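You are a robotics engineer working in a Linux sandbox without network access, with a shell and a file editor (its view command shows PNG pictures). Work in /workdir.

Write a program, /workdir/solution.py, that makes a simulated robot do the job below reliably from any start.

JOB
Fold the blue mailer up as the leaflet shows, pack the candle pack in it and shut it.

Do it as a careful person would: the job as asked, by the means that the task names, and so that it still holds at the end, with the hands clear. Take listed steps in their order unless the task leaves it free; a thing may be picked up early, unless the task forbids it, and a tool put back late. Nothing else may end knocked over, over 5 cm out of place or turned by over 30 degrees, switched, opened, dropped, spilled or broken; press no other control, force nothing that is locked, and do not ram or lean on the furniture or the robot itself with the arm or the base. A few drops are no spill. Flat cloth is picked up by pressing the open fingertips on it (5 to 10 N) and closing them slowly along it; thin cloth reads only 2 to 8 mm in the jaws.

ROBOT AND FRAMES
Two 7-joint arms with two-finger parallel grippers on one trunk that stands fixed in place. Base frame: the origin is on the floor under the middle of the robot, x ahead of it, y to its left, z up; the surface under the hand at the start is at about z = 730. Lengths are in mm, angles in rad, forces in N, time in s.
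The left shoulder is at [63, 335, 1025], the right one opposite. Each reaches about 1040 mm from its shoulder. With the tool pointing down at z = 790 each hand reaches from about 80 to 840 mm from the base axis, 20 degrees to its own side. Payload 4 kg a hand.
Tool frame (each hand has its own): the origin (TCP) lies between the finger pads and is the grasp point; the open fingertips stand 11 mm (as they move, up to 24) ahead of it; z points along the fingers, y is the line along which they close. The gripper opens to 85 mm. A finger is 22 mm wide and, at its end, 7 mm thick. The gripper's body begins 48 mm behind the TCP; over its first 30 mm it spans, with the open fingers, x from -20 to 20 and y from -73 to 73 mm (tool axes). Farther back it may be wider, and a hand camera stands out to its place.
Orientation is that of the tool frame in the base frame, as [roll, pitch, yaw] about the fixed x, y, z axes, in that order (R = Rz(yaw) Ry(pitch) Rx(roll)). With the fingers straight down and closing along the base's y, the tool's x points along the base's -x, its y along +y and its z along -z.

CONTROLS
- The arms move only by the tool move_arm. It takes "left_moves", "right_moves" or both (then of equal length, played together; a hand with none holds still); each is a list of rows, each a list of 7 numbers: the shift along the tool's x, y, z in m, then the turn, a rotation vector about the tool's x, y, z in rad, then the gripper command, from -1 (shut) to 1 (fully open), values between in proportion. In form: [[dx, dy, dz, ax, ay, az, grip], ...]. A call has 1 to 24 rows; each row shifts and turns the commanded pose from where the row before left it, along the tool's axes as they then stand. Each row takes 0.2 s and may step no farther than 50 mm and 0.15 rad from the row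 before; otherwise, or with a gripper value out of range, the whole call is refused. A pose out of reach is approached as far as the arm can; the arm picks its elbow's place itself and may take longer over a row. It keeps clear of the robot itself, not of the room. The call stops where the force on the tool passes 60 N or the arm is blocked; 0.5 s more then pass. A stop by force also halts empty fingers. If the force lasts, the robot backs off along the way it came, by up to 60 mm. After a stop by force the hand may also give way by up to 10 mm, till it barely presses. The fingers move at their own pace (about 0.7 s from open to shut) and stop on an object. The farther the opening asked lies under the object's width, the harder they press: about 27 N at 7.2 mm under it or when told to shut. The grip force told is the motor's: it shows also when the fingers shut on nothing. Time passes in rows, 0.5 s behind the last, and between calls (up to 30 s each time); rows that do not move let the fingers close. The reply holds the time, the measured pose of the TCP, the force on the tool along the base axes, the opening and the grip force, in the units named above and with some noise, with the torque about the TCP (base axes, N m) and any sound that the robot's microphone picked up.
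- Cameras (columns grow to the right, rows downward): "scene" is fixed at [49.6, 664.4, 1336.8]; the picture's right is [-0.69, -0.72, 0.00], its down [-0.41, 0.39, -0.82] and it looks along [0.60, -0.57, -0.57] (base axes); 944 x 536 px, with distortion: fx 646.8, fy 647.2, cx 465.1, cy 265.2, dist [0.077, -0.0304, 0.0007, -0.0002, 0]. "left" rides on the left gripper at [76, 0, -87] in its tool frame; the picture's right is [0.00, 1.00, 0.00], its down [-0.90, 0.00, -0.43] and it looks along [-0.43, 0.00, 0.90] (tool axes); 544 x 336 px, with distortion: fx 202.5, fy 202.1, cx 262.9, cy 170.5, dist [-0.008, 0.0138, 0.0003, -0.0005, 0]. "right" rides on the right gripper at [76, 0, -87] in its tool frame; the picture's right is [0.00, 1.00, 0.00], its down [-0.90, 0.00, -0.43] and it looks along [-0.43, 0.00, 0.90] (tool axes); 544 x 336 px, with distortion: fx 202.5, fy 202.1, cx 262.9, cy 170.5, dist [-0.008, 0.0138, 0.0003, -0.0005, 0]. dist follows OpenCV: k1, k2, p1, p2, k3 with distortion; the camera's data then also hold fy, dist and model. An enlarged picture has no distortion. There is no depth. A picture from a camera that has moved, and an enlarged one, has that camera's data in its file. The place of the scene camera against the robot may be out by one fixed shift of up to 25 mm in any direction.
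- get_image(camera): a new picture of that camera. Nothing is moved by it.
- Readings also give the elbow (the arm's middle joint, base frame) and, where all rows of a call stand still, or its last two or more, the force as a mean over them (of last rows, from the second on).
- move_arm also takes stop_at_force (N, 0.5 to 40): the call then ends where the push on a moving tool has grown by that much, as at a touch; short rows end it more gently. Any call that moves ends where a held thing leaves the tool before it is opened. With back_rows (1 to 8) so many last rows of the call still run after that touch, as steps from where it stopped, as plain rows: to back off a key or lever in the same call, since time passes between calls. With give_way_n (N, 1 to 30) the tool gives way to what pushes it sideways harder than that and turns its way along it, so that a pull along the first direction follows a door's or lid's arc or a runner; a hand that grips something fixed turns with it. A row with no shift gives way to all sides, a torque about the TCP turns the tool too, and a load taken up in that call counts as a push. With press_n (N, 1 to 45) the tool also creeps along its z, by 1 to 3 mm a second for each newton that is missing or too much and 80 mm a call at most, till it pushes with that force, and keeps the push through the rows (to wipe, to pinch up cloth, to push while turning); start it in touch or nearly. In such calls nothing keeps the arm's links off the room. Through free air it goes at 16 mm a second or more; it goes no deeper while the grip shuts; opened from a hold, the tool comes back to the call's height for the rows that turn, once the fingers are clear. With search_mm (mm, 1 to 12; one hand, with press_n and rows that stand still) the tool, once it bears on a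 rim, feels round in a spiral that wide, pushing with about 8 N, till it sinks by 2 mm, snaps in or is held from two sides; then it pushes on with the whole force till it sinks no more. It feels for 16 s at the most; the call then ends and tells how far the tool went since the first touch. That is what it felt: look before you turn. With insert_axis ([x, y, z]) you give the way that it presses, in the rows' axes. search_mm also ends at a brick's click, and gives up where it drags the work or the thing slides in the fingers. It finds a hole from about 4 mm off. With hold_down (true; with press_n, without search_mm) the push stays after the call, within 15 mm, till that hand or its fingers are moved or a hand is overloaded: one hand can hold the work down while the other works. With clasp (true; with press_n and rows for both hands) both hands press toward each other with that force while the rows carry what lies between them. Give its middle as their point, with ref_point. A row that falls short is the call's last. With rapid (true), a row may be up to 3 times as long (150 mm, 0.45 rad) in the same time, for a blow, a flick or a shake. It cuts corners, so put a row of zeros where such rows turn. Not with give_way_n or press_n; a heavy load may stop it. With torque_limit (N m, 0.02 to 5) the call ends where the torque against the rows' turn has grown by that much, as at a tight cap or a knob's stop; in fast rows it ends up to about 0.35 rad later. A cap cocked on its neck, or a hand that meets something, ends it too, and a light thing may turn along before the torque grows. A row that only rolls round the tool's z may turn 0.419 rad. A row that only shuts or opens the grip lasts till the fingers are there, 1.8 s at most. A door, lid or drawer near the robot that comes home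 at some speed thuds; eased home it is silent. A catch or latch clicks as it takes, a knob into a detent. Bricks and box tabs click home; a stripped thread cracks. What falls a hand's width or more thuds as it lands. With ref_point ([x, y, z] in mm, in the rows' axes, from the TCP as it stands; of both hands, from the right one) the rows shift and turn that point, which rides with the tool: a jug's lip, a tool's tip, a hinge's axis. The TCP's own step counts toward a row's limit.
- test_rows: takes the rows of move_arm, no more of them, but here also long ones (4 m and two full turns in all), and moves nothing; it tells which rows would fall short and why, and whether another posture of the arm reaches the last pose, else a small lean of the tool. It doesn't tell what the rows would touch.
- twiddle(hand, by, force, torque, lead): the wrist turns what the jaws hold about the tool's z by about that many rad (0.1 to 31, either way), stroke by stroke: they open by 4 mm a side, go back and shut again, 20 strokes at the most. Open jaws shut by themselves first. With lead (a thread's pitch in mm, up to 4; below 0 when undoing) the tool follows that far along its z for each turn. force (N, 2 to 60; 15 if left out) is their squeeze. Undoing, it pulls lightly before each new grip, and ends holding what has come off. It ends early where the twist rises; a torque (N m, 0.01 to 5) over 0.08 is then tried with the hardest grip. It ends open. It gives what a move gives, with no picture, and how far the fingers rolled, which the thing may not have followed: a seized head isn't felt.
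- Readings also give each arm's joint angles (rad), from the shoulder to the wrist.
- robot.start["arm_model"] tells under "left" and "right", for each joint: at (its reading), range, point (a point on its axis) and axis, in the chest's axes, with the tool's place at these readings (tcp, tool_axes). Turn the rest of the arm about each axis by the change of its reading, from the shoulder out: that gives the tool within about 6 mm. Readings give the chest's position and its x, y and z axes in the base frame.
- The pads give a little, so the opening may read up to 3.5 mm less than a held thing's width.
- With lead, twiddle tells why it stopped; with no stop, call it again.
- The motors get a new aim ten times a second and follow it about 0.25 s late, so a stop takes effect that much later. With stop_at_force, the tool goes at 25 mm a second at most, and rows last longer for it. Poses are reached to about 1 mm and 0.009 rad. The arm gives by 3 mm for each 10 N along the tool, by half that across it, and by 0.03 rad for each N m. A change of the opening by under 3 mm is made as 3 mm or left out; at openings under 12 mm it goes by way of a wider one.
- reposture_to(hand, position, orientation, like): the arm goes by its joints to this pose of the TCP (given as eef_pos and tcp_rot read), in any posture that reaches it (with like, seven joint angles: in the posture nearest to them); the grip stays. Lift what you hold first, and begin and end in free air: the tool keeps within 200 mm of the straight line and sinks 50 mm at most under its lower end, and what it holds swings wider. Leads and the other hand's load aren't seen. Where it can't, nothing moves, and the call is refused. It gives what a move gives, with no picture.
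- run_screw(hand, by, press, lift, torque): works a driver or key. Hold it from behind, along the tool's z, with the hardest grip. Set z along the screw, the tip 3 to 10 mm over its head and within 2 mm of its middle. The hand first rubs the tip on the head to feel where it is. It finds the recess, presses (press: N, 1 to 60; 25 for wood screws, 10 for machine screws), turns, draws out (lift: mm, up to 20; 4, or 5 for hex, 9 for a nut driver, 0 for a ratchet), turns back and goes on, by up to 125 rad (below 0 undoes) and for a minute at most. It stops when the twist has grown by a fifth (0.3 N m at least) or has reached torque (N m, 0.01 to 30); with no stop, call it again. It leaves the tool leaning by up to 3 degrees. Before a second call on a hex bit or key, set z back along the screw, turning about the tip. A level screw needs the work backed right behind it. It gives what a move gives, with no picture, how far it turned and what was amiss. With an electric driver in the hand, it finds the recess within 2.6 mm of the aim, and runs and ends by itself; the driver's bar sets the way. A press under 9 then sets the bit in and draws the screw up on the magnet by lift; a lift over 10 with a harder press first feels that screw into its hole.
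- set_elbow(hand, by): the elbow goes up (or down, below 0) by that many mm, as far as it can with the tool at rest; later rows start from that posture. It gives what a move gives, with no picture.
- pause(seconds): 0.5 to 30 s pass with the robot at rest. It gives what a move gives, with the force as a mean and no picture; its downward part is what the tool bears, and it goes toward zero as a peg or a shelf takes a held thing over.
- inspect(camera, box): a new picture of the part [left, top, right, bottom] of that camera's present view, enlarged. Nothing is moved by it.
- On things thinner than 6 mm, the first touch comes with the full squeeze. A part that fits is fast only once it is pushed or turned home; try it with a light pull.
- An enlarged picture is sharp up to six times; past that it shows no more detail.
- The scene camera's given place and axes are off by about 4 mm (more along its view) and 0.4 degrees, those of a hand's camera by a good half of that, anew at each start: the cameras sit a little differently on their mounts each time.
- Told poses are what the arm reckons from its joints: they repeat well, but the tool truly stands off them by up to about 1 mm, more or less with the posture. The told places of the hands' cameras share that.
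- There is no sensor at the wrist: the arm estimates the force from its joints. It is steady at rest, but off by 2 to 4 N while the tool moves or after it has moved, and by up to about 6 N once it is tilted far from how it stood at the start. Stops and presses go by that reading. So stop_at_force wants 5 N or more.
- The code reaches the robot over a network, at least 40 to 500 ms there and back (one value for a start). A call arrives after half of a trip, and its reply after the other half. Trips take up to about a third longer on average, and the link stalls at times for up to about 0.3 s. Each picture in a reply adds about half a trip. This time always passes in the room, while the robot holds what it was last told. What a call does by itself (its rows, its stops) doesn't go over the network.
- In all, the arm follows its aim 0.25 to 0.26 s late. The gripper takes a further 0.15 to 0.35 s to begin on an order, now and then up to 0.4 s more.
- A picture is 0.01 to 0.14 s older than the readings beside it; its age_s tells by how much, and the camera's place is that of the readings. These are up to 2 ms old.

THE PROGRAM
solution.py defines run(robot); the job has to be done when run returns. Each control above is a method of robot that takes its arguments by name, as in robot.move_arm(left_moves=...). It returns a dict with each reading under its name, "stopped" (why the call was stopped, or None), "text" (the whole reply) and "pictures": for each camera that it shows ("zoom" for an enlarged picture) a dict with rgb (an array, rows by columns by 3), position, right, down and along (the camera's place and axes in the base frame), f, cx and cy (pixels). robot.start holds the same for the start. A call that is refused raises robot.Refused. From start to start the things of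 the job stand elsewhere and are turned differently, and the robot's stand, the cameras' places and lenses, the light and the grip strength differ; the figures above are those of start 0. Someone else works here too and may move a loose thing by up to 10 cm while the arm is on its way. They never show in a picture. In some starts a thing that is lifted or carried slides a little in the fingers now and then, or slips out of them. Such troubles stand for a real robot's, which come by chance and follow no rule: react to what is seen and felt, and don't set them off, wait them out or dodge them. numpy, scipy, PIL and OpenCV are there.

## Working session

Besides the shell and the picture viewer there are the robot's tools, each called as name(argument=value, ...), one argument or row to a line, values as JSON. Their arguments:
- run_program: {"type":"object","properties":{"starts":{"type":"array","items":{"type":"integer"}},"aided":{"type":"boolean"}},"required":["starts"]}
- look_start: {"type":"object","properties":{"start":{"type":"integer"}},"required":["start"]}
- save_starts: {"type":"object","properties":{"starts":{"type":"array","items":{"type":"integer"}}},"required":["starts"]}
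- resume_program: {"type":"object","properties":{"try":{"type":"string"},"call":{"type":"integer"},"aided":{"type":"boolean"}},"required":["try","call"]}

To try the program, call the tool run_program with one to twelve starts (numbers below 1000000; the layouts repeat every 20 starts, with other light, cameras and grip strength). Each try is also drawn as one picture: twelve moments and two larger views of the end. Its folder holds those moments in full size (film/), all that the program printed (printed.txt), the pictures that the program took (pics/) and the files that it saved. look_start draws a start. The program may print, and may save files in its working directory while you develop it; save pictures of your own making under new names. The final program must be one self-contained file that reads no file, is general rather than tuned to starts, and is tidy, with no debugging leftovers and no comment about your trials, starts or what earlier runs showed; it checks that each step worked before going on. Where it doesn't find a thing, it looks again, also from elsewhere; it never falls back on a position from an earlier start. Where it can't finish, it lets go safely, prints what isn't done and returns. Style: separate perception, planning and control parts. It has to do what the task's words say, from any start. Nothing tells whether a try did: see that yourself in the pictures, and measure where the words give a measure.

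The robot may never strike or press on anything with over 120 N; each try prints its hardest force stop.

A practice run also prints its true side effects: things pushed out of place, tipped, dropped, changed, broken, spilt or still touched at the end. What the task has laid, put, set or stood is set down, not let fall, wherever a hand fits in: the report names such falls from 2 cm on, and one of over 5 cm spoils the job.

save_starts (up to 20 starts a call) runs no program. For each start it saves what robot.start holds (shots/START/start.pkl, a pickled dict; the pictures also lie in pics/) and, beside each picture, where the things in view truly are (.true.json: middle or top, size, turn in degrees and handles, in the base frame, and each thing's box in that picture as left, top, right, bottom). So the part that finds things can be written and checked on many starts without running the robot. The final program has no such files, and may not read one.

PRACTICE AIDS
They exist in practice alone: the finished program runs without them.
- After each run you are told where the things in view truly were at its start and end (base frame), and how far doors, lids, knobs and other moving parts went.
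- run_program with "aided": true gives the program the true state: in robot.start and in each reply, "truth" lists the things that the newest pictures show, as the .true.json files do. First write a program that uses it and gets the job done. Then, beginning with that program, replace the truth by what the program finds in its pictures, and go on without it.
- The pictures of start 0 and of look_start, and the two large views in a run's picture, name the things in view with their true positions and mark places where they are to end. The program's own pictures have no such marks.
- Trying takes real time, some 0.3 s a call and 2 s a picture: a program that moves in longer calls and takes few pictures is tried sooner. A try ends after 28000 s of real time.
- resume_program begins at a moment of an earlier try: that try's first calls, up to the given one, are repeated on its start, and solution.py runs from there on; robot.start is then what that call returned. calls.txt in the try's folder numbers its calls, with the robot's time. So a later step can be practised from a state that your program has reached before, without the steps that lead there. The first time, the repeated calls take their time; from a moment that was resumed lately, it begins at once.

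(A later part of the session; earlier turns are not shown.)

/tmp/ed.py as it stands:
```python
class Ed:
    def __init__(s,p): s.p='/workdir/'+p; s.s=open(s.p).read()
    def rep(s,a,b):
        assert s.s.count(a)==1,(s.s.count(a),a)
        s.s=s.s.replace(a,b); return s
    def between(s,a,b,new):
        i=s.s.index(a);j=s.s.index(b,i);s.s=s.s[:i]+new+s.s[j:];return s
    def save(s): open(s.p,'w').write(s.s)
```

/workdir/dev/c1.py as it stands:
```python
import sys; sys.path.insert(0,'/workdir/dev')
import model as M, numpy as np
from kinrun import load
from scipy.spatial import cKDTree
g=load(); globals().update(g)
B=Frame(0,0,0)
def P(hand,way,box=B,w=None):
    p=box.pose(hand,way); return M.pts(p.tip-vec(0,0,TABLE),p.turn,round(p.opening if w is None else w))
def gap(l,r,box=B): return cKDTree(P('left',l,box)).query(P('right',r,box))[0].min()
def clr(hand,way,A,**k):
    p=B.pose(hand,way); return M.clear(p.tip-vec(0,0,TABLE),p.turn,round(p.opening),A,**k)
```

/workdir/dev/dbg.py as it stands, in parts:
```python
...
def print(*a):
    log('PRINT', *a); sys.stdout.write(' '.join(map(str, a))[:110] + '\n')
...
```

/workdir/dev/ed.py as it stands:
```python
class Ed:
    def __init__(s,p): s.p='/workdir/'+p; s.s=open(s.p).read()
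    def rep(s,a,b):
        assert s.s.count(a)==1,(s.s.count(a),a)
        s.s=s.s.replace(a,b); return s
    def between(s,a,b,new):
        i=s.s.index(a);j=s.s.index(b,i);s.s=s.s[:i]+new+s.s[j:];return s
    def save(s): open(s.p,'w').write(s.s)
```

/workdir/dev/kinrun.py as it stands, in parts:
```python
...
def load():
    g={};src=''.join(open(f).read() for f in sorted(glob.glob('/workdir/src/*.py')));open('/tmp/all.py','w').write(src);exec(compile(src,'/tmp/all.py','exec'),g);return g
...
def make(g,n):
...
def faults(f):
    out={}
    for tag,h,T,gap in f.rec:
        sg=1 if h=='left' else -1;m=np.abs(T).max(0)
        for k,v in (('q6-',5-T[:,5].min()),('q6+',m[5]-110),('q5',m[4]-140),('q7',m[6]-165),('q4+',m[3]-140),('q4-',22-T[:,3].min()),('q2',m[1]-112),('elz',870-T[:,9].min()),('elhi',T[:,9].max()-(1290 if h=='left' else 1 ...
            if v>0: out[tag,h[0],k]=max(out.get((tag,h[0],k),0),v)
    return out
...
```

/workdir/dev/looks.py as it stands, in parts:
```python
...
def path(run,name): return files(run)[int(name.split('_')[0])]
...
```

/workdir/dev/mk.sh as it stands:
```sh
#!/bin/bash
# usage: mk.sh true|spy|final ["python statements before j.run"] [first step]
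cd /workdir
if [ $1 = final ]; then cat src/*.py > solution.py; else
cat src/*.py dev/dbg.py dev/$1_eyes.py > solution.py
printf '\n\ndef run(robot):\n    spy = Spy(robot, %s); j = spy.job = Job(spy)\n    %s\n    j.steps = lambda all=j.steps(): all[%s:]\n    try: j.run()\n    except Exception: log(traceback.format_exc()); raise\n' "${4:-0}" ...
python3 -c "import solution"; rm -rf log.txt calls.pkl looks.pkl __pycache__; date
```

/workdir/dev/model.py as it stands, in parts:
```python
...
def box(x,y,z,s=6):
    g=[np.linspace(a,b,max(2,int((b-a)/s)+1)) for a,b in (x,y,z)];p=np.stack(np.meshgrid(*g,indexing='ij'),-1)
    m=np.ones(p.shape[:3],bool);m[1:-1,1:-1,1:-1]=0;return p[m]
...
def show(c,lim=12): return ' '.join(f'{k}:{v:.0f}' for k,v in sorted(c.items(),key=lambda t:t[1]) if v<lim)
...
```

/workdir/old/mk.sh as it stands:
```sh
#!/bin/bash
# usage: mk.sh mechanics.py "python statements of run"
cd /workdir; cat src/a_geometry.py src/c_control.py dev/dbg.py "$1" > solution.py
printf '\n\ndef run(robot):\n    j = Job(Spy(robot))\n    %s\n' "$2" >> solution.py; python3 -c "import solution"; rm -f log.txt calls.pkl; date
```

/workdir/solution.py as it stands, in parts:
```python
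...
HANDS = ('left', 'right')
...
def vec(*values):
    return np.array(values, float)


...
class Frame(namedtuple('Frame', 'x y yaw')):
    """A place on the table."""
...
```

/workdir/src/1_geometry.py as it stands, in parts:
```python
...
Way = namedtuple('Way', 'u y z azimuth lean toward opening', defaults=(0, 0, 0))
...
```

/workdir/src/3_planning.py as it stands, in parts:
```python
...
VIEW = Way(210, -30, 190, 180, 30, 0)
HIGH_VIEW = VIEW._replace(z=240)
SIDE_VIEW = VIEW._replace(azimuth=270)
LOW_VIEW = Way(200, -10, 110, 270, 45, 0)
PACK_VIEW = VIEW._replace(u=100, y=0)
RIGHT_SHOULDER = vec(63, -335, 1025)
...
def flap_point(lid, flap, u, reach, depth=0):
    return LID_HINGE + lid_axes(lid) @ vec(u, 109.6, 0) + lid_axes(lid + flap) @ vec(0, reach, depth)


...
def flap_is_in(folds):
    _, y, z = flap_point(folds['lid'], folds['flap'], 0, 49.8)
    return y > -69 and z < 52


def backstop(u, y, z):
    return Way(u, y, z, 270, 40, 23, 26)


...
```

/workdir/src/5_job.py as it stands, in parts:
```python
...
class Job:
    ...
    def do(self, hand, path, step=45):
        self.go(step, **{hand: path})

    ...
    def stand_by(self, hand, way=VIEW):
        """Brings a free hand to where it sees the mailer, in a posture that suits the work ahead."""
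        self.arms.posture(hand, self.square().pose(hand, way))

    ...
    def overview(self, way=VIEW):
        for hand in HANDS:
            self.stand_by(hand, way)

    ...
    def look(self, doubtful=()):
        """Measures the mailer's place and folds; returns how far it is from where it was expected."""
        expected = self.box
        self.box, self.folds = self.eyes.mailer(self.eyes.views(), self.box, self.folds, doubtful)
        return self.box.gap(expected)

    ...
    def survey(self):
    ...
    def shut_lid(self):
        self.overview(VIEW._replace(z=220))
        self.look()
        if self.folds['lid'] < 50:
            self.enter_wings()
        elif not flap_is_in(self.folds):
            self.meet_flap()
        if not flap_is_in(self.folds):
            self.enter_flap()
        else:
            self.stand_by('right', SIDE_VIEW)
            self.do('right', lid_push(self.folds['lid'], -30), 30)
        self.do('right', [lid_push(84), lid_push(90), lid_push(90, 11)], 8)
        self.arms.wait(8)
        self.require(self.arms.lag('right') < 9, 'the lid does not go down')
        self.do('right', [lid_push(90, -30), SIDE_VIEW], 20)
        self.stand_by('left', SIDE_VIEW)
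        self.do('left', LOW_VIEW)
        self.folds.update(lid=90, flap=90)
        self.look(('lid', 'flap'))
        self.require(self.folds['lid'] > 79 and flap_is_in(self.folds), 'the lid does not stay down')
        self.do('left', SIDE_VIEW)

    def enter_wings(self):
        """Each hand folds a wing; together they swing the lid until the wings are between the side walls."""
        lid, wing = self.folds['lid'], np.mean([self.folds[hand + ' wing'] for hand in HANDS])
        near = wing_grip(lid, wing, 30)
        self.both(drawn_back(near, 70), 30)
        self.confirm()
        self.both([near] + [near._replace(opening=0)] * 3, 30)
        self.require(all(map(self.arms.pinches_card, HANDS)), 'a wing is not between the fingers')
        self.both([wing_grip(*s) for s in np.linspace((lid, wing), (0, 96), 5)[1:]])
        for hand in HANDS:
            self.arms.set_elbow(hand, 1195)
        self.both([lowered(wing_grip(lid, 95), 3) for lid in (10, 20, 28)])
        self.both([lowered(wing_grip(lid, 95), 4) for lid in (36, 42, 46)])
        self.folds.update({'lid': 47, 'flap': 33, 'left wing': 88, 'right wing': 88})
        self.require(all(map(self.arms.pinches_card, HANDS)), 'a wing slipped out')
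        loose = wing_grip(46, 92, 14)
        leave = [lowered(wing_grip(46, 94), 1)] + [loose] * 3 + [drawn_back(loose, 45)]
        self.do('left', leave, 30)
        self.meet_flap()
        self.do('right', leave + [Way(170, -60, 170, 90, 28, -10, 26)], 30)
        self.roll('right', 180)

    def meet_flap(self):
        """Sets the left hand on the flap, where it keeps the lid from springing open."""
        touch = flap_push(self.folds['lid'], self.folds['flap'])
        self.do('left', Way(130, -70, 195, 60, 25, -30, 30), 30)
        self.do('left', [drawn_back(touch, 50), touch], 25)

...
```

```bash
cd /workdir && sed -E 's/ q\[[^]]*\]//g' runs/049_start3003/log.txt | grep -vE "set_ t=" | cut -c1-200 | sed -n '8,200p' | grep -vE "hold_front|crease_flap|find_mailer:[0-9]+ +(repo )?t=|find_pack:[0-9]+ +(repo )?t=" | head -130
```

```text
[225] bring_pack:1283  t=409 R(284,-15,21) F(1,-0,6) w55.1 
[226] bring_pack:1285  t=410 R(284,-15,48) F(0,0,-2) w55.1 -> cp=(283,-16,45|-99,0)
[227] bring_pack:1290  t=413 R(235,-25,163) F(-0,1,-3) w55.1 -> cp=(235,-25,160|-180,7)
[228] bring_pack:1290 get_ t=0 -> cp=(235,-24,160|-180,7)
[229] bring_pack:1290 get_ t=0 -> cp=(235,-24,161|-180,7)
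   look bring_pack:1290 [495.  134.7 -86.1] moved [-2.1  1.   0.3] q0.91 0.1s err[0.  1.3 0. ] 
[230] bring_pack:1291  t=416 R(0,-19,104) F(1,1,-1) w55.1 -> cp=(-1,-19,100|-180,7)
[231] bring_pack:1291 get_ t=0 -> cp=(-1,-19,101|-180,7)
   look bring_pack:1291 [495.3 134.  -86.2] moved [ 0.7  0.3 -0.1] q0.85 0.2s err[ 0.9  1.6 -0.1] 
[233] put_pack:1262 get_ t=0 -> cp=(-1,-19,100|-180,7)
   pack put_pack:1262 [475.2 133.7  93.6] clear err[-0.8 -0.3 -0.4]
PRINT Could not put the candle pack in: it slipped out
[234] let_go:943  t=422 R(285,-25,77) F(1,2,-2) w55.1 -> cp=(284,-25,74|-99,0)
[235] let_go:943  t=424 R(284,-17,21) F(1,2,7) w55.1 -> cp=(285,-17,18|-99,0)
[236] let_go:952  t=425 L(212,-17,240) F(0,-1,-2) w15.8 
[237] let_go:952  t=428 R(285,-16,77) F(2,1,-0) w71.6 -> cp=(284,-17,18|-99,0)
[238] let_go:952  t=429 R(285,-16,240) F(1,1,0) w71.6 
[240] let_go:952  t=432 R(209,-43,239) F(2,3,-0) w71.6 
   look find_mailer:970 [495.7 134.9 -86.3] moved [-0.8  0.5 -0.1] q0.93 0.2s err[-0.1  2.1 -0.1] 
[247] put_pack:1256  t=442 L(212,-17,190) F(-0,0,0) w15.8 
   pack find_pack:985 None UNCLEAR None
   pack find_pack:985 [ 497.6 -150.3   -4.8] clear err[ 0.6 -0.3  0.2]
[253] bring_pack:1275  t=450 R(285,-18,149) F(2,0,1) w80.3 
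[254] bring_pack:1278  t=452 R(284,-18,64) F(0,1,1) w80.3 
   pack bring_pack:1279 [ 497.7 -150.6   -4.7] clear err[ 0.7 -0.6  0.3]
[256] bring_pack:1283  t=454 R(284,-18,21) F(2,1,7) w55.1 
[257] bring_pack:1285  t=456 R(285,-18,48) F(-0,1,-1) w55.1 -> cp=(284,-17,46|-99,0)
[258] bring_pack:1290  t=459 R(235,-26,163) F(2,0,-2) w55.1 -> cp=(236,-26,160|-180,7)
[259] bring_pack:1290 get_ t=0 -> cp=(237,-25,160|-180,7)
   look bring_pack:1290 [495.6 134.6 -86. ] moved [ 0.3 -0.1  0.2] q0.90 0.2s err[0.2 1.9 0.1] 
[261] bring_pack:1290  t=462 R(235,-26,159) F(1,1,0) heard: thud -> cp=(235,-26,18|176,0)
[262] bring_pack:1291  t=465 R(-1,-20,100) F(1,1,1) 
   look bring_pack:1291 [495.3 134.  -86.3] moved [ 0.6 -0.4 -0.3] q0.90 0.2s err[ 1.   1.5 -0.3] 
   pack put_pack:1262 None UNCLEAR None
PRINT Could not put the candle pack in: it slipped out
[266] let_go:952  t=467 L(211,-18,239) F(-0,1,-1) w32.0 
[267] let_go:952  t=469 R(-1,-26,159) F(1,1,0) w15.8 
[269] let_go:952  t=472 R(-1,-25,240) F(1,2,-1) w15.8 
[270] let_go:952  t=475 R(208,-43,240) F(1,2,-1) w15.8 
   look find_mailer:970 [495.7 134.7 -86.2] moved [-0.7  0.5  0.1] q0.92 0.2s err[ 0.1  2.1 -0.1] 
[276] put_pack:1256  t=479 L(212,-18,190) F(0,-0,-1) w32.0 
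   pack find_pack:985 [ 486.  -102.9   90.3] clear err[-0.  -0.9  0.3]
[280] bring_pack:1275  t=484 R(236,-25,149) F(2,1,-1) w79.9 
[281] bring_pack:1278  t=485 R(235,-26,64) F(0,2,0) w79.9 
   pack bring_pack:1279 [ 486.3 -102.8   90.5] clear err[ 0.3 -0.8  0.5]
[283] bring_pack:1283  t=487 R(234,-26,21) F(2,-2,9) w54.7 -> cp=(236,-26,18|176,0)
[284] bring_pack:1285  t=489 R(235,-26,48) F(0,1,-2) w54.7 -> cp=(237,-26,45|176,0)
[285] bring_pack:1290  t=490 R(233,-26,163) F(2,1,-3) w54.7 -> cp=(235,-26,160|-180,7)
[287] bring_pack:1290 get_ t=0 -> cp=(235,-25,160|-180,7)
   look bring_pack:1290 [495.3 134.6 -86.1] moved [ 0.1 -0.4  0.2] q0.90 0.1s err[0.1 1.7 0. ] 
[288] bring_pack:1291  t=493 R(-2,-21,103) F(2,1,-2) w54.7 -> cp=(0,-20,100|-180,7)
   look bring_pack:1291 [495.2 134.  -86.2] moved [ 0.6 -0.1 -0.1] q0.85 0.2s err[ 1.   1.5 -0.2] 
   pack put_pack:1262 [474.4 133.4  93.6] clear err[-0.6  0.4 -0.4]
[292] put_pack:1264  t=495 R(-1,-8,83) F(0,0,-1) w54.7 -> cp=(0,-8,81|-180,7)
[293] put_pack:1265  t=498 R(-2,-6,27) F(-0,2,-0) w54.7 stopped in row 6 (right hand): the force on the tool changed by as much as was asked; the commanded pose now lies on the row's line, as far alon
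[294] put_pack:1267  t=500 R(1,-6,29) F(-0,1,2) w64.4 -> bm=(-1,-2,1|0,0) cp=(2,-5,21|179,0)
[295] put_pack:1268  t=501 R(0,-26,130) F(1,1,1) w64.4 
   look put_pack:1269 [494.1 134.2 -86.3] moved [-0.3 -1.1 -0.1] q0.85 0.2s err[0.5 1.3 0. ] 
   pack put_pack:1270 [490.5 132.1  93.3] clear err[0.5 0.1 0.3]
[299] put_pack:1271  t=504 R(210,-31,191) F(2,3,0) 
[308] carry:1044  t=512 L(-67,-10,39) F(0,-1,0) w2.9 -> bm=(129,42,1|-4,0) cp=(131,38,21|175,0)
[309] carry:1046  t=514 R(210,-30,190) F(1,2,-0) -> bm=(1,-1,2|0,0)
   look carry:1047 [545.7   9.7 -90.1] moved [ 0.3  0.7 -0.1] q0.76 0.2s err[-0.6  1.4 -0.2] 
[318] release_front:1030  t=530 L(210,-31,191) F(-1,-0,-1) -> bm=(0,-1,1|0,0) cp=(3,-4,21|-180,0)
[319] shut_lid:1319  t=531 L(210,-30,221) F(-1,1,-1) 
[320] shut_lid:1319  t=532 R(210,-31,220) F(1,2,-0) 
   look shut_lid:1320 [546.   10.1 -89.8] moved [-0.4  0.3  0.2] q0.85 0.3s err[-0.1  1.3 -0.1] 
[323] enter_wings:1345  t=534 L(132,57,198) F(-1,-1,0) w29.9 R(132,57,198) F(1,2,0) w29.9 
   look enter_wings:1346 [544.9  10.2 -89.8] moved [-0.1 -1.1 -0. ] q0.81 0.2s err[-0.2  0.2 -0.1] 
[326] enter_wings:1347  t=537 L(123,57,129) F(-1,-1,0) w2.9 R(123,56,129) F(1,1,-1) w2.9 -> llw=0
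[327] enter_wings:1349  t=540 L(81,20,129) F(1,-1,0) w2.9 R(81,19,128) F(2,2,1) w2.9 -> bm=(0,1,1|-0,0) cp=(2,-2,21|180,0) llw=96 rlw=96
[330] enter_wings:1352  t=545 L(82,-9,101) F(2,0,5) w2.9 R(82,-9,101) F(3,2,5) w2.9 -> bm=(0,4,1|-0,0) cp=(2,0,21|179,0) lid=28 llw=95 riw=91
[331] enter_wings:1353  t=546 L(82,-20,76) F(-1,4,3) w2.9 R(82,-20,76) F(4,3,7) w2.9 -> cp=(3,0,21|179,0)
[332] enter_wings:1358  t=548 L(83,-57,105) F(-1,1,1) w14.0 -> bm=(0,3,1|-0,0) cp=(2,-1,21|180,0) lid=47 llw=88
[333] meet_flap:1366  t=550 L(130,-70,195) F(-2,-1,-0) w29.9 -> bm=(0,4,1|-0,0) bw=91 cp=(2,-1,21|179,0)
[334] meet_flap:1367  t=553 L(8,-25,143) F(-2,0,0) w65.5 -> tf=30
[335] enter_wings:1360  t=556 R(170,-61,169) F(1,1,1) w25.9 -> bm=(-1,2,1|-0,0) cp=(2,-2,21|179,0) lid=45 llw=87 rlw=87 tf=35
[336] enter_wings:1361  t=558 R(170,-61,169) F(1,1,1) w25.9 
   look enter_flap:1372 [548.5  11.2 -90.3] moved [-0.9  3.7 -0.5] q0.94 0.3s err[-0.6  1.4 -0.2] 
[339] enter_flap:1373  t=561 R(172,-63,170) F(1,1,0) w25.9 
[341] enter_flap:1375  t=566 R(-11,69,33) F(0,2,-1) w25.9 -> lid=44 tf=37
[342] enter_flap:1376  t=570 L(7,-22,90) F(-2,-5,8) w69.1 -> bm=(0,0,1|-1,0) cp=(2,-4,21|178,0) lid=58 llw=88 rlw=88 tf=89
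[343] enter_flap:1377  t=572 L(7,-27,70) F(-4,-5,6) w68.8 -> lid=76 tf=76
[344] enter_flap:1378  t=574 R(56,-13,93) F(1,3,-1) -> bm=(-1,6,1|-2,0) cp=(1,1,21|178,0) lid=81 tf=51
[345] enter_flap:1379  t=575 R(56,-18,80) F(1,1,1) 
[346] enter_flap:1382  t=578 L(210,-31,190) F(-3,-0,0) -> bm=(-1,10,1|-2,0) cp=(2,5,21|178,0) lid=76 tf=45
[347] shut_lid:1330  t=580 R(55,-21,61) F(5,-0,20) -> lid=87 llw=89 rlw=89 tf=30
[348] shut_lid:1331 paus t=588 -> fw=91 tf=29
PRINT Could not fold the wings and shut the lid: the lid does not go down
[349] let_go:952  t=590 L(210,-32,240) F(-1,1,-0) w15.8 
[351] let_go:952  t=594 R(84,-16,113) F(-1,2,1) w15.8 -> cp=(2,5,21|178,0) lid=67 llw=88 rlw=88 tf=35
[353] let_go:952  t=597 R(84,-17,240) F(1,1,2) w15.8 
[355] let_go:952  t=600 R(211,-30,240) F(1,2,1) w15.8 
   look find_mailer:970 [559.7  12.  -91.8] moved [-0.9 11.2 -1.4] q0.96 5.6s lid=67 flap=37 lw=88 rw=61 err[-0.4  0.7  0. ] rw61/88
[361] shut_lid:1319  t=623 L(209,-36,219) F(-1,0,-0) w15.8 
[362] shut_lid:1319  t=624 R(211,-23,220) F(1,2,0) w15.8 
   look shut_lid:1320 [559.8  12.1 -91.7] moved [-0.1  0.1  0.1] q0.94 0.2s err[-0.5  0.8  0.1] rw60/88
[365] meet_flap:1366  t=628 L(130,-70,194) F(-1,1,0) w29.9 
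[366] meet_flap:1367  t=632 L(9,-46,98) F(-2,-1,1) w65.5 
   look enter_flap:1372 [561.1  12.2 -91.7] moved [-0.1  1.2 -0.1] q0.88 0.3s err[-0.6  1.7 -0.2] rw59/88
[369] enter_flap:1373  t=634 R(211,-25,220) F(1,0,-0) w15.8 
[371] enter_flap:1375  t=639 R(-11,71,34) F(1,3,-0) w26.6 
[372] enter_flap:1376  t=642 L(9,-13,86) F(-0,-7,2) w67.3 -> bm=(1,3,4|-1,3) bw=90 cp=(3,-1,24|178,3) lid=68 tf=90
[373] enter_flap:1377  t=644 L(9,-15,75) F(2,-9,14) w69.1 -> bm=(2,4,1|-2,0) cp=(4,-1,21|178,0) lid=72 tf=91
[374] enter_flap:1378  t=647 R(56,-12,94) F(1,3,-1) -> bm=(3,8,1|-2,0) bw=89 cp=(5,3,21|178,0) lid=77 tf=82
[375] enter_flap:1379  t=648 R(56,-17,81) F(1,2,1) 
[376] enter_flap:1382  t=652 L(210,-30,189) F(-1,-1,-1) -> bw=90 lid=76 tf=50
[377] shut_lid:1330  t=653 R(55,-21,61) F(5,-2,19) -> bw=91 cp=(5,4,21|178,0) lid=87 llw=89 rlw=89 tf=36
[378] shut_lid:1331 paus t=662 -> bm=(3,9,1|-2,0) tf=34
PRINT Could not fold the wings and shut the lid: the lid does not go down
[379] let_go:952  t=663 L(209,-37,239) F(-1,0,-1) w15.5 
[381] let_go:952  t=668 R(83,-17,114) F(1,3,-1) w15.8 -> lid=67 llw=88 rlw=88 tf=39
[382] let_go:952  t=670 R(83,-17,241) F(1,1,-0) w15.8 
[384] let_go:952  t=673 R(211,-24,240) F(-0,2,0) w15.8 
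   look find_mailer:970 [570.2   9.7 -93.8] moved [ 2.2  9.2 -2. ] q0.95 5.9s lid=66 flap=42 lw=88 rw=61 err[-0.4  0.5  0.1] rw61/88
[390] shut_lid:1319  t=696 L(208,-44,221) F(-1,-0,-0) w15.5 
[391] shut_lid:1319  t=697 R(211,-16,220) F(1,2,0) w15.8 
   look shut_lid:1320 [570.5   9.6 -93.8] moved [0.1 0.4 0. ] q0.95 0.2s err[-0.3  0.9  0.1] rw60/88
[394] meet_flap:1366  t=702 L(131,-71,196) F(-1,0,-0) w29.5 
[395] meet_flap:1367  t=704 L(8,-45,98) F(-1,-1,1) w67.0 
   look enter_flap:1372 [571.7   9.8 -93.9] moved [-0.3  1.2 -0.1] q0.89 0.2s err[-0.6  2.  -0.2] rw59/88
[398] enter_flap:1373  t=707 R(211,-18,220) F(1,2,2) w15.8 
[400] enter_flap:1375  t=712 R(-13,70,35) F(1,2,0) w26.3 
[401] enter_flap:1376  t=714 L(8,-14,89) F(0,-6,2) w68.0 -> bm=(1,2,4|-1,3) bw=90 cp=(3,-3,24|178,3) tf=86
[402] enter_flap:1377  t=717 L(7,-16,74) F(1,-8,12) w68.4 -> bm=(2,3,1|-1,0) bw=89 cp=(4,-1,21|178,0) lid=73 tf=90
[403] enter_flap:1378  t=719 R(54,-13,94) F(0,2,1) -> bm=(1,7,1|-1,0) bw=90 cp=(5,3,21|178,0) lid=74 tf=88
[404] enter_flap:1379  t=720 R(54,-18,82) F(2,2,2) -> lid=76 tf=85
[405] enter_flap:1382  t=723 L(210,-31,191) F(-2,1,0) -> tf=51
[406] shut_lid:1330  t=725 R(54,-21,62) F(4,-1,17) -> bw=91 lid=87 llw=89 rlw=89 tf=37
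[407] shut_lid:1331 paus t=734 -> cp=(4,3,21|178,0) tf=36
```

```bash
cd /workdir/dev && python3 - <<'E'
from ed import Ed
Ed('src/3_planning.py').rep('''def backstop(''','''def under_flap(lid, flap, u, gap=0):
    """Fingertips reaching in from the side under a tuck flap that stands out over the front wall."""
    _, y, z = flap_point(lid, flap, 0, 34)
    return Way(u, y - gap / 2, z - 24 - gap, 270, 60, 0)


def backstop(''').save()
e=Ed('src/5_job.py')
e.rep("""        self.overview(VIEW._replace(z=220))
        self.look()
        if self.folds['lid'] < 50:
""","""        self.overview(LID_VIEW)
        self.look()
        if self.folds['lid'] > 54 and not flap_is_in(self.folds):
            self.lift_lid()
        if self.folds['lid'] < 40:
""")
e.rep('''    def enter_wings(self):''','''    def lift_lid(self):
        """Raises a lid whose flap has stayed outside, far enough for the flap to clear the front wall."""
        lid, flap = self.folds['lid'], self.folds['flap']
        self.stand_by('left', SIDE_VIEW)
        self.do('left', [under_flap(lid, flap, u, 8) for u in (150, 60)], 30)
        self.do('left', [under_flap(angle, flap, 60) for angle in np.linspace(lid, 42, 4)], 10)
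        self.do('left', [under_flap(42, flap, u, 16) for u in (60, 150)] + [SIDE_VIEW], 20)
        self.stand_by('left', LID_VIEW)
        self.folds['lid'] = 48
        self.look(('lid', 'flap'))

    def enter_wings(self):''').save()
Ed('src/3_planning.py').rep("HIGH_VIEW = ","LID_VIEW = VIEW._replace(z=220)\nHIGH_VIEW = ").save()
E
cd .. && cat > /tmp/x.py <<'E'
import sys; sys.path.insert(0,'/workdir/dev')
from kinrun import *
import c1
g=load()
for n in (1,2,3,7,19):
    f,j=make(g,n)
    j.survey(); j.box=g['closing_place'](j.home,j.span); j.box=j.box._replace(x=j.box.x+12)
    j.folds.update({'lid':67,'flap':37,'back':90}); f.rec=[]
    j.shut_lid()
    print(n,np.array(j.box),{k[0]+k[1]+k[2]:round(v) for k,v in faults(f).items()})
A=dict(bw=91,fw=90,lid=67,tf=37,llw=88,rlw=88,low=90,row=90,lwt=90,rwt=90,liw=90,riw=90,lfe=90,rfe=90,lbe=90,rbe=90)
for lid,u,gap in ((67,150,8),(67,100,8),(67,60,8),(67,60,0),(55,60,0),(42,60,0)):
    print(lid,u,gap,c1.M.show(c1.clr('left',c1.under_flap(lid,37,u,gap),dict(A,lid=lid)),20))
E
python3 /tmp/x.py; sed -n '353,358p' runs/049_start3003/calls.txt
```

```text
1 [549.  10. -90.] {'lift_lid:1354lq2': 0, 'meet_flap:1386lelhi': 64, 'meet_flap:1387lelhi': 63, 'enter_flap:1395rleaf': 21, 'enter_flap:1396lelhi': 17, 'enter_flap:1398rleaf': 21, 'enter_flap:1402lelhi': 71}
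2 [557.  10. -90.] {'lift_lid:1354lq2': 0, 'meet_flap:1386lelhi': 59, 'meet_flap:1387lelhi': 58, 'enter_flap:1396lelhi': 11, 'enter_flap:1402lelhi': 67}
3 [557.  10. -90.] {'lift_lid:1354lq2': 0, 'meet_flap:1386lelhi': 59, 'meet_flap:1387lelhi': 58, 'enter_flap:1396lelhi': 11, 'enter_flap:1402lelhi': 67}
7 [579.5  85.  -90. ] {'lift_lid:1354lq2': 0, 'meet_flap:1386lelhi': 31, 'meet_flap:1387lelhi': 35, 'enter_flap:1395rq4-': 1, 'enter_flap:1395rleg': 5, 'enter_flap:1396lelhi': 3, 'enter_flap:1398rq4-': 5, 'enter_flap:1402lelhi': 51}
19 [579.5  85.  -90. ] {'lift_lid:1354lq2': 0, 'meet_flap:1386lelhi': 31, 'meet_flap:1387lelhi': 35, 'enter_flap:1395rq4-': 1, 'enter_flap:1396lelhi': 3, 'enter_flap:1398rq4-': 5, 'enter_flap:1402lelhi': 51}
67 150 8 
67 100 8 low:13 fw:14 lfe:15 lwt:16 liw:19
67 60 8 tf:3 fw:11 lid:15 low:16 lwt:16 llw:17 lfe:18 liw:19
67 60 0 tf:-9 fw:9 lid:11 llw:14 lwt:19 low:19 lfe:19 liw:19
55 60 0 tf:-9 lid:12 llw:16
42 60 0 tf:-13 lid:14 llw:14
353 596.6 s move_arm
354 598.0 s set_elbow
355 599.6 s move_arm
356 609.7 s reposture_to
357 610.8 s set_elbow
358 615.9 s reposture_to
```

```bash
cd /workdir/dev && python3 - <<'E'
from ed import Ed
Ed('src/3_planning.py').rep("z - 24 - gap","z - 29 - gap").rep("PACK_VIEW = ","BEFORE_FLAP = Way(130, -70, 195, 60, 25, -30, 30)\nPACK_VIEW = ").save()
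e=Ed('src/5_job.py')
e.rep("self.do('left', Way(130, -70, 195, 60, 25, -30, 30), 30)","self.do('left', BEFORE_FLAP, 30)")
e.rep("""        elif not flap_is_in(self.folds):
            self.meet_flap()""","""        elif not flap_is_in(self.folds):
            self.stand_by('left', BEFORE_FLAP)
            self.meet_flap()""")
e.rep("np.linspace(lid, 42, 4)","np.linspace(lid, 40, 4)").rep("under_flap(42, flap, u, 16)","under_flap(40, flap, u, 16)").save()
E
cd .. && sed -i 's/(42,60,0)/(40,60,0)/' /tmp/x.py && python3 /tmp/x.py; cat > /tmp/inject.py <<'E'


def inject(j):
    j.box=Frame(559.7,12,-91.8); j.home=Frame(427,18,5.6); j.span=(246.2,706.2)
    j.eyes.mounts=vec(-0.6,-1.1,-2.,-0.3,0,0.1,1.7,0,-0.6,0.1,-0.1,0.1)
    j.folds.update({f'{h} {p}':90 for h in HANDS for p in ('outer','top','inner','front ear','back ear')}); j.folds.update(back=90,front=90,lid=67,flap=37)
    j.folds.update({'left wing':88,'right wing':61})
E
dev/mk.sh spy "inject(j)" 10 355 && cat /tmp/inject.py >> solution.py && python3 -c "import solution" && rm -rf log.txt calls.pkl looks.pkl __pycache__
```

```text
1 [549.  10. -90.] {'lift_lid:1356lq2': 1, 'lift_lid:1356lelz': 3, 'meet_flap:1389lq7': 2, 'enter_flap:1397rleaf': 21, 'enter_flap:1398lq7': 3, 'enter_flap:1399lq7': 0, 'enter_flap:1400rleaf': 21, 'enter_flap:1404lq7': 1}
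2 [557.  10. -90.] {'lift_lid:1356lq2': 1, 'lift_lid:1356lelz': 2, 'meet_flap:1389lq7': 0, 'enter_flap:1398lq7': 1}
3 [557.  10. -90.] {'lift_lid:1356lq2': 1, 'lift_lid:1356lelz': 2, 'meet_flap:1389lq7': 0, 'enter_flap:1398lq7': 1}
7 [579.5  85.  -90. ] {'lift_lid:1356lq2': 1, 'lift_lid:1356lelz': 3, 'enter_flap:1397rq4-': 1, 'enter_flap:1397rleg': 5, 'enter_flap:1400rq4-': 5}
19 [579.5  85.  -90. ] {'lift_lid:1356lq2': 1, 'lift_lid:1356lelz': 3, 'enter_flap:1397rq4-': 1, 'enter_flap:1400rq4-': 5}
67 150 8 
67 100 8 low:12 fw:13 lfe:14 lwt:16 liw:18
67 60 8 tf:5 low:11 fw:11 lwt:12 lfe:13 liw:15 lid:17 llw:17
67 60 0 tf:-0 fw:7 lid:11 llw:14 low:16 lfe:16 lwt:16 liw:17
55 60 0 tf:-0 lid:11 llw:14
40 60 0 tf:-5 llw:11 lid:12
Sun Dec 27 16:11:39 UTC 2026
```

resume_program(
  try="runs/049_start3003",
  call=355,
  aided=true,
)

```text
start 3003: the program ran to its end; ended at 771 s after 68 calls; force stops 0; side effects: none; picture: runs/050_start3003/film.png
truly, at the start (base frame, mm): blue mailer middle [426.0, 18.0, 731.0], turned 6.0 degrees; candle pack middle [496.0, -152.0, 748.0], turned 175.0 degrees; blue mailer inside top [426.0, 22.0, 733.0], turned 6.0 degrees; cooker leg middle [460.0, -315.0, 798.0], turned -90.0 degrees; cooker leg middle [505.0, -315.0, 798.0], turned -90.0 degrees; cooker leg middle [550.0, -315.0, 798.0], turned -90.0 degrees; cooker leg middle [595.0, -315.0, 798.0], turned -90.0 degrees; blue mailer right lid wing middle [514.0, 195.0, 731.0], turned to 0.0 degrees (shut 90.0, open 0.0); blue mailer lid middle [410.0, 184.0, 731.0], turned to -0.0 degrees (shut 90.0, open 0.0); blue mailer right back ear middle [535.0, 112.0, 731.0], turned to 0.0 degrees (shut 90.0, open 0.0); blue mailer tuck flap middle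 [402.0, 262.0, 731.0], turned to -0.0 degrees (shut 90.0, open 0.0); blue mailer back wall middle [418.0, 102.0, 731.0], turned to -0.0 degrees (shut 90.0, open 0.0); wick knob middle [377.0, -355.0, 739.0], turned 90.0 degrees; link bar middle [512.0, 413.0, 748.0], turned -90.0 degrees; blue mailer right outer wall middle [549.0, 30.0, 731.0], turned to -0.0 degrees (shut 90.0, open 0.0); blue mailer right wall top middle [580.0, 33.0, 731.0], turned to 0.0 degrees (shut 90.0, open 0.0)
truly, at the end (base frame, mm): cooker leg middle [550.0, -315.0, 798.0], turned -90.0 degrees; cooker leg middle [595.0, -315.0, 798.0], turned -90.0 degrees; cooker leg middle [505.0, -315.0, 798.0], turned -90.0 degrees; cooker leg middle [460.0, -315.0, 798.0], turned -90.0 degrees; blue mailer left wall top middle [529.0, 98.0, 787.0], turned to 89.8 degrees (shut 90.0, open 0.0); blue mailer right wall top middle [563.0, -84.0, 787.0], turned to 88.3 degrees (shut 90.0, open 0.0); blue mailer left outer wall middle [529.0, 102.0, 759.0], turned to 89.5 degrees (shut 90.0, open 0.0); blue mailer right outer wall middle [563.0, -87.0, 759.0], turned to 89.5 degrees (shut 90.0, open 0.0); blue mailer left lid wing middle [531.0, 91.0, 764.0], turned to 88.8 degrees (shut 90.0, open 0.0); blue mailer right lid wing middle [561.0, -77.0, 764.0], turned to 88.8 degrees (shut 90.0, open 0.0); blue mailer left inner wall middle [530.0, 94.0, 760.0], turned to 89.4 degrees (shut 90.0, open 0.0); blue mailer right inner wall middle [562.0, -80.0, 760.0], turned to 91.0 degrees (shut 90.0, open 0.0); blue mailer lid middle [547.0, 7.0, 784.0], turned to 91.2 degrees (shut 90.0, open 0.0); link bar middle [512.0, 413.0, 748.0], turned -90.0 degrees; blue mailer front wall middle [490.0,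 -3.0, 759.0], turned to 89.3 degrees (shut 90.0, open 0.0); blue mailer tuck flap middle [493.0, -3.0, 758.0], turned to 88.3 degrees (shut 90.0, open 0.0)
truly, parts that move: blue mailer right lid wing turns from 90 (shut) to 0 (open) degrees: 0 at the start, 0 to 96.7 on the way, 88.8 at the end; blue mailer lid turns from 90 (shut) to 0 (open) degrees: -0 at the start, -3.8 to 91.2 on the way, 91.2 at the end; blue mailer right back ear turns from 90 (shut) to 0 (open) degrees: 0 at the start, 0 to 89.5 on the way, 89.5 at the end; blue mailer tuck flap turns from 90 (shut) to 0 (open) degrees: -0 at the start, -0 to 117.3 on the way, 88.3 at the end; blue mailer back wall turns from 90 (shut) to 0 (open) degrees: -0 at the start, -0 to 91.4 on the way, 91.2 at the end; blue mailer right outer wall turns from 90 (shut) to 0 (open) degrees: -0 at the start, -0 to 89.5 on the way, 89.5 at the end; blue mailer right wall top turns from 90 (shut) to 0 (open) degrees: 0 at the start, 0 to 88.9 on the way, 88.3 at the end; blue mailer left front ear turns from 90 (shut) to 0 (open) degrees: 89.5 at the start, 89.5 to 89.5 on the way, 89.5 at the end
Could not fold the wings and shut the lid: a wing is not between the fingers
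The mailer is folded, packed and shut.
```

```bash
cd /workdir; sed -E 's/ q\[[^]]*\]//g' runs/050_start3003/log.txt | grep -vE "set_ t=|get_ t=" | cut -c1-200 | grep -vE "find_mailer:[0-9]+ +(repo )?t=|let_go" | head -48
```

```text
[356] shut_lid:1327 repo t=610 L(209,-36,219) F(-1,0,-1) w15.8 -> liw=89
[357] shut_lid:1327 repo t=615 R(210,-23,219) F(-0,2,0) w15.8 
   look shut_lid:1328 [560.1  11.9 -91.7] moved [0.1 0.4 0.1] q0.95 0.3s err[-0.3  1.   0.1] rw60/88
[360] lift_lid:1355 repo t=621 L(208,-37,190) F(-0,0,-0) w15.8 
[361] lift_lid:1356  t=623 L(60,-79,56) F(-1,-0,-2) -> bw=91 fw=91
[362] lift_lid:1357  t=626 L(61,-45,119) F(-1,0,-2) -> bm=(2,-2,1|1,0) cp=(4,-7,21|-179,0) lid=39 llw=86 rlw=86
[363] lift_lid:1358  t=629 L(211,-30,190) F(-2,1,-1) 
[364] lift_lid:1359 repo t=634 L(209,-36,220) F(-1,0,-1) 
   look lift_lid:1361 [558.3  10.8 -90.7] moved [ 1.1 -1.7  1. ] q0.91 3.6s lid=38 flap=39 err[-0.5  0.3 -0.1] rw60/86
[368] enter_wings:1367  t=644 L(98,-64,141) F(-1,1,-1) w29.9 R(99,-65,141) F(1,0,3) w30.2 
   look enter_wings:1368 [559.1  11.  -90.7] moved [-0.2  0.7  0. ] q0.85 0.3s err[-0.6  1.3 -0.1] rw60/86
[371] enter_wings:1369  t=647 L(87,-16,91) F(-12,-0,-0) w7.9 R(87,-17,93) F(-9,2,2) w7.6 -> bm=(0,-1,3|-0,0) cp=(3,-6,23|180,0) low=89 rlw=85 row=89
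PRINT Could not fold the wings and shut the lid: a wing is not between the fingers
   look find_mailer:978 [541.2   6.  -77.8] moved [  5.3 -17.9  12.9] q0.88 6.0s lid=32 flap=33 lw=87 rw=60 err[-0.2  1.9 -0.2] rw60/85
[388] shut_lid:1327  t=685 L(212,14,220) F(-2,1,-0) w23.8 
[389] shut_lid:1327  t=685 R(200,-74,220) F(2,1,1) w20.9 
   look shut_lid:1328 [540.8   5.9 -77.8] moved [-0.  -0.3 -0. ] q0.90 0.3s err[-0.2  1.6 -0.2] rw60/85
[392] enter_wings:1367  t=690 L(97,-56,151) F(0,1,-0) w29.5 R(98,-57,152) F(3,2,2) w31.3 
   look enter_wings:1368 [541.6   6.  -77.8] moved [0.1 0.7 0. ] q0.89 0.4s err[-0.3  2.3 -0.1] rw60/85
[395] enter_wings:1369  t=693 L(88,-12,99) F(-10,1,1) w6.8 R(88,-13,98) F(-7,2,1) w6.8 -> bm=(1,-2,2|1,0) cp=(-8,-9,21|-178,0) lid=34 llw=84 low=89 rlw=84 row=89
[396] enter_wings:1371  t=696 L(81,20,128) F(2,-1,-1) w2.9 R(82,20,128) F(4,-1,0) w2.9 -> bm=(1,-3,2|1,0) bw=89 cp=(-6,-9,21|-178,0) lid=3 llw=95 low=90 rlw=97 row=90 rwt=88 tf=22
[399] enter_wings:1374  t=701 L(81,-8,102) F(2,1,5) w2.9 R(83,-9,102) F(6,2,6) w2.9 -> bm=(1,0,1|1,0) bw=90 cp=(-6,-6,21|-178,0) lid=31 llw=95
[400] enter_wings:1375  t=702 L(81,-19,79) F(1,1,6) w2.9 R(83,-20,78) F(7,1,8) w3.2 -> bm=(1,1,1|-0,0) bw=91 cp=(-6,-5,21|-179,0) lid=49 rlw=95 tf=21
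[401] enter_wings:1380  t=704 L(82,-57,106) F(-1,1,0) w14.0 -> bm=(0,1,1|-0,0) cp=(-8,-5,21|-179,0) llw=88 tf=23
[402] meet_flap:1388  t=706 L(130,-70,195) F(-2,1,-0) w29.9 -> bm=(0,3,1|-1,0) cp=(-9,-4,21|180,0) rlw=94
[403] meet_flap:1389  t=709 L(7,-25,144) F(-1,0,0) w65.9 
[404] enter_wings:1382  t=713 R(171,-60,171) F(1,1,0) w27.4 -> bm=(-1,2,1|-1,0) cp=(-8,-5,21|180,0) lid=46 llw=87 rlw=87 tf=31
[405] enter_wings:1383  t=715 R(171,-60,171) F(2,3,1) w27.4 
   look enter_flap:1394 [544.8   7.2 -78.7] moved [-0.5  3.4 -0.9] q0.93 0.4s err[ 0.1  1.8 -0.1] 
[408] enter_flap:1395  t=718 R(172,-60,171) F(2,0,1) w27.4 
[410] enter_flap:1397  t=724 R(-11,71,34) F(-0,3,1) w27.4 
[411] enter_flap:1398  t=727 L(7,-11,88) F(-3,-4,3) w67.0 -> bm=(0,1,1|-1,0) cp=(-8,-5,21|180,0) lid=55 llw=88 rlw=88 tf=106
[412] enter_flap:1399  t=730 L(6,-9,76) F(-0,-0,12) w69.1 -> lid=64 tf=117
[413] enter_flap:1400  t=732 R(56,-11,95) F(1,3,1) -> fw=90
[414] enter_flap:1401  t=734 R(56,-15,85) F(-0,4,7) -> lid=70 tf=111
[415] enter_flap:1404  t=737 L(210,-30,190) F(-1,0,-0) -> lid=73 tf=102
[416] shut_lid:1341  t=739 R(56,-21,56) F(2,1,11) -> fw=89 lid=91 llw=89 rlw=89 tf=88
[417] shut_lid:1342 paus t=747 
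[418] shut_lid:1344  t=750 R(211,-30,191) F(0,1,-0) 
[419] shut_lid:1345 repo t=764 L(211,11,190) F(-1,-1,-1) 
[420] shut_lid:1346  t=766 L(200,-9,111) F(-2,1,-0) 
   look shut_lid:1348 [547.5   7.3 -79.8] moved [ 0.5  2.6 -1. ] q0.95 4.3s lid=83 flap=90 err[ 0.   1.5 -0. ] lid83/91
[423] shut_lid:1350  t=771 L(211,-29,190) F(-0,1,-1) 
PRINT The mailer is folded, packed and shut.
```

```bash
cd /workdir && cat dev/mk.sh && wc -l src/*.py && grep -n "lift_lid" -r src/ && sed -n '/def lift_lid/,/^    def [a-z_]*(self/p' src/5_job.py
```

```text
#!/bin/bash
# usage: mk.sh true|spy|final ["python statements before j.run"] [first step]
cd /workdir
if [ $1 = final ]; then cat src/*.py > solution.py; else
cat src/*.py dev/dbg.py dev/$1_eyes.py > solution.py
printf '\n\ndef run(robot):\n    spy = Spy(robot, %s); j = spy.job = Job(spy)\n    %s\n    j.steps = lambda all=j.steps(): all[%s:]\n    try: j.run()\n    except Exception: log(traceback.format_exc()); raise\n' "${4:-0}" "${2:-pass}" "${3:-0}" >> solution.py; fi
python3 -c "import solution"; rm -rf log.txt calls.pkl looks.pkl __pycache__; date
  150 src/1_geometry.py
  321 src/2_perception.py
  271 src/3_planning.py
  131 src/4_control.py
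  535 src/5_job.py
 1408 total
src/5_job.py:457:            self.lift_lid()
src/5_job.py:479:    def lift_lid(self):
    def lift_lid(self):
        """Raises a lid whose flap has stayed outside, far enough for the flap to clear the front wall."""
        lid, flap = self.folds['lid'], self.folds['flap']
        self.stand_by('left', SIDE_VIEW)
        self.do('left', [under_flap(lid, flap, u, 8) for u in (150, 60)], 30)
        self.do('left', [under_flap(angle, flap, 60) for angle in np.linspace(lid, 40, 4)], 10)
        self.do('left', [under_flap(40, flap, u, 16) for u in (60, 150)] + [SIDE_VIEW], 20)
        self.stand_by('left', LID_VIEW)
        self.folds['lid'] = 48
        self.look(('lid', 'flap'))

    def enter_wings(self):
```

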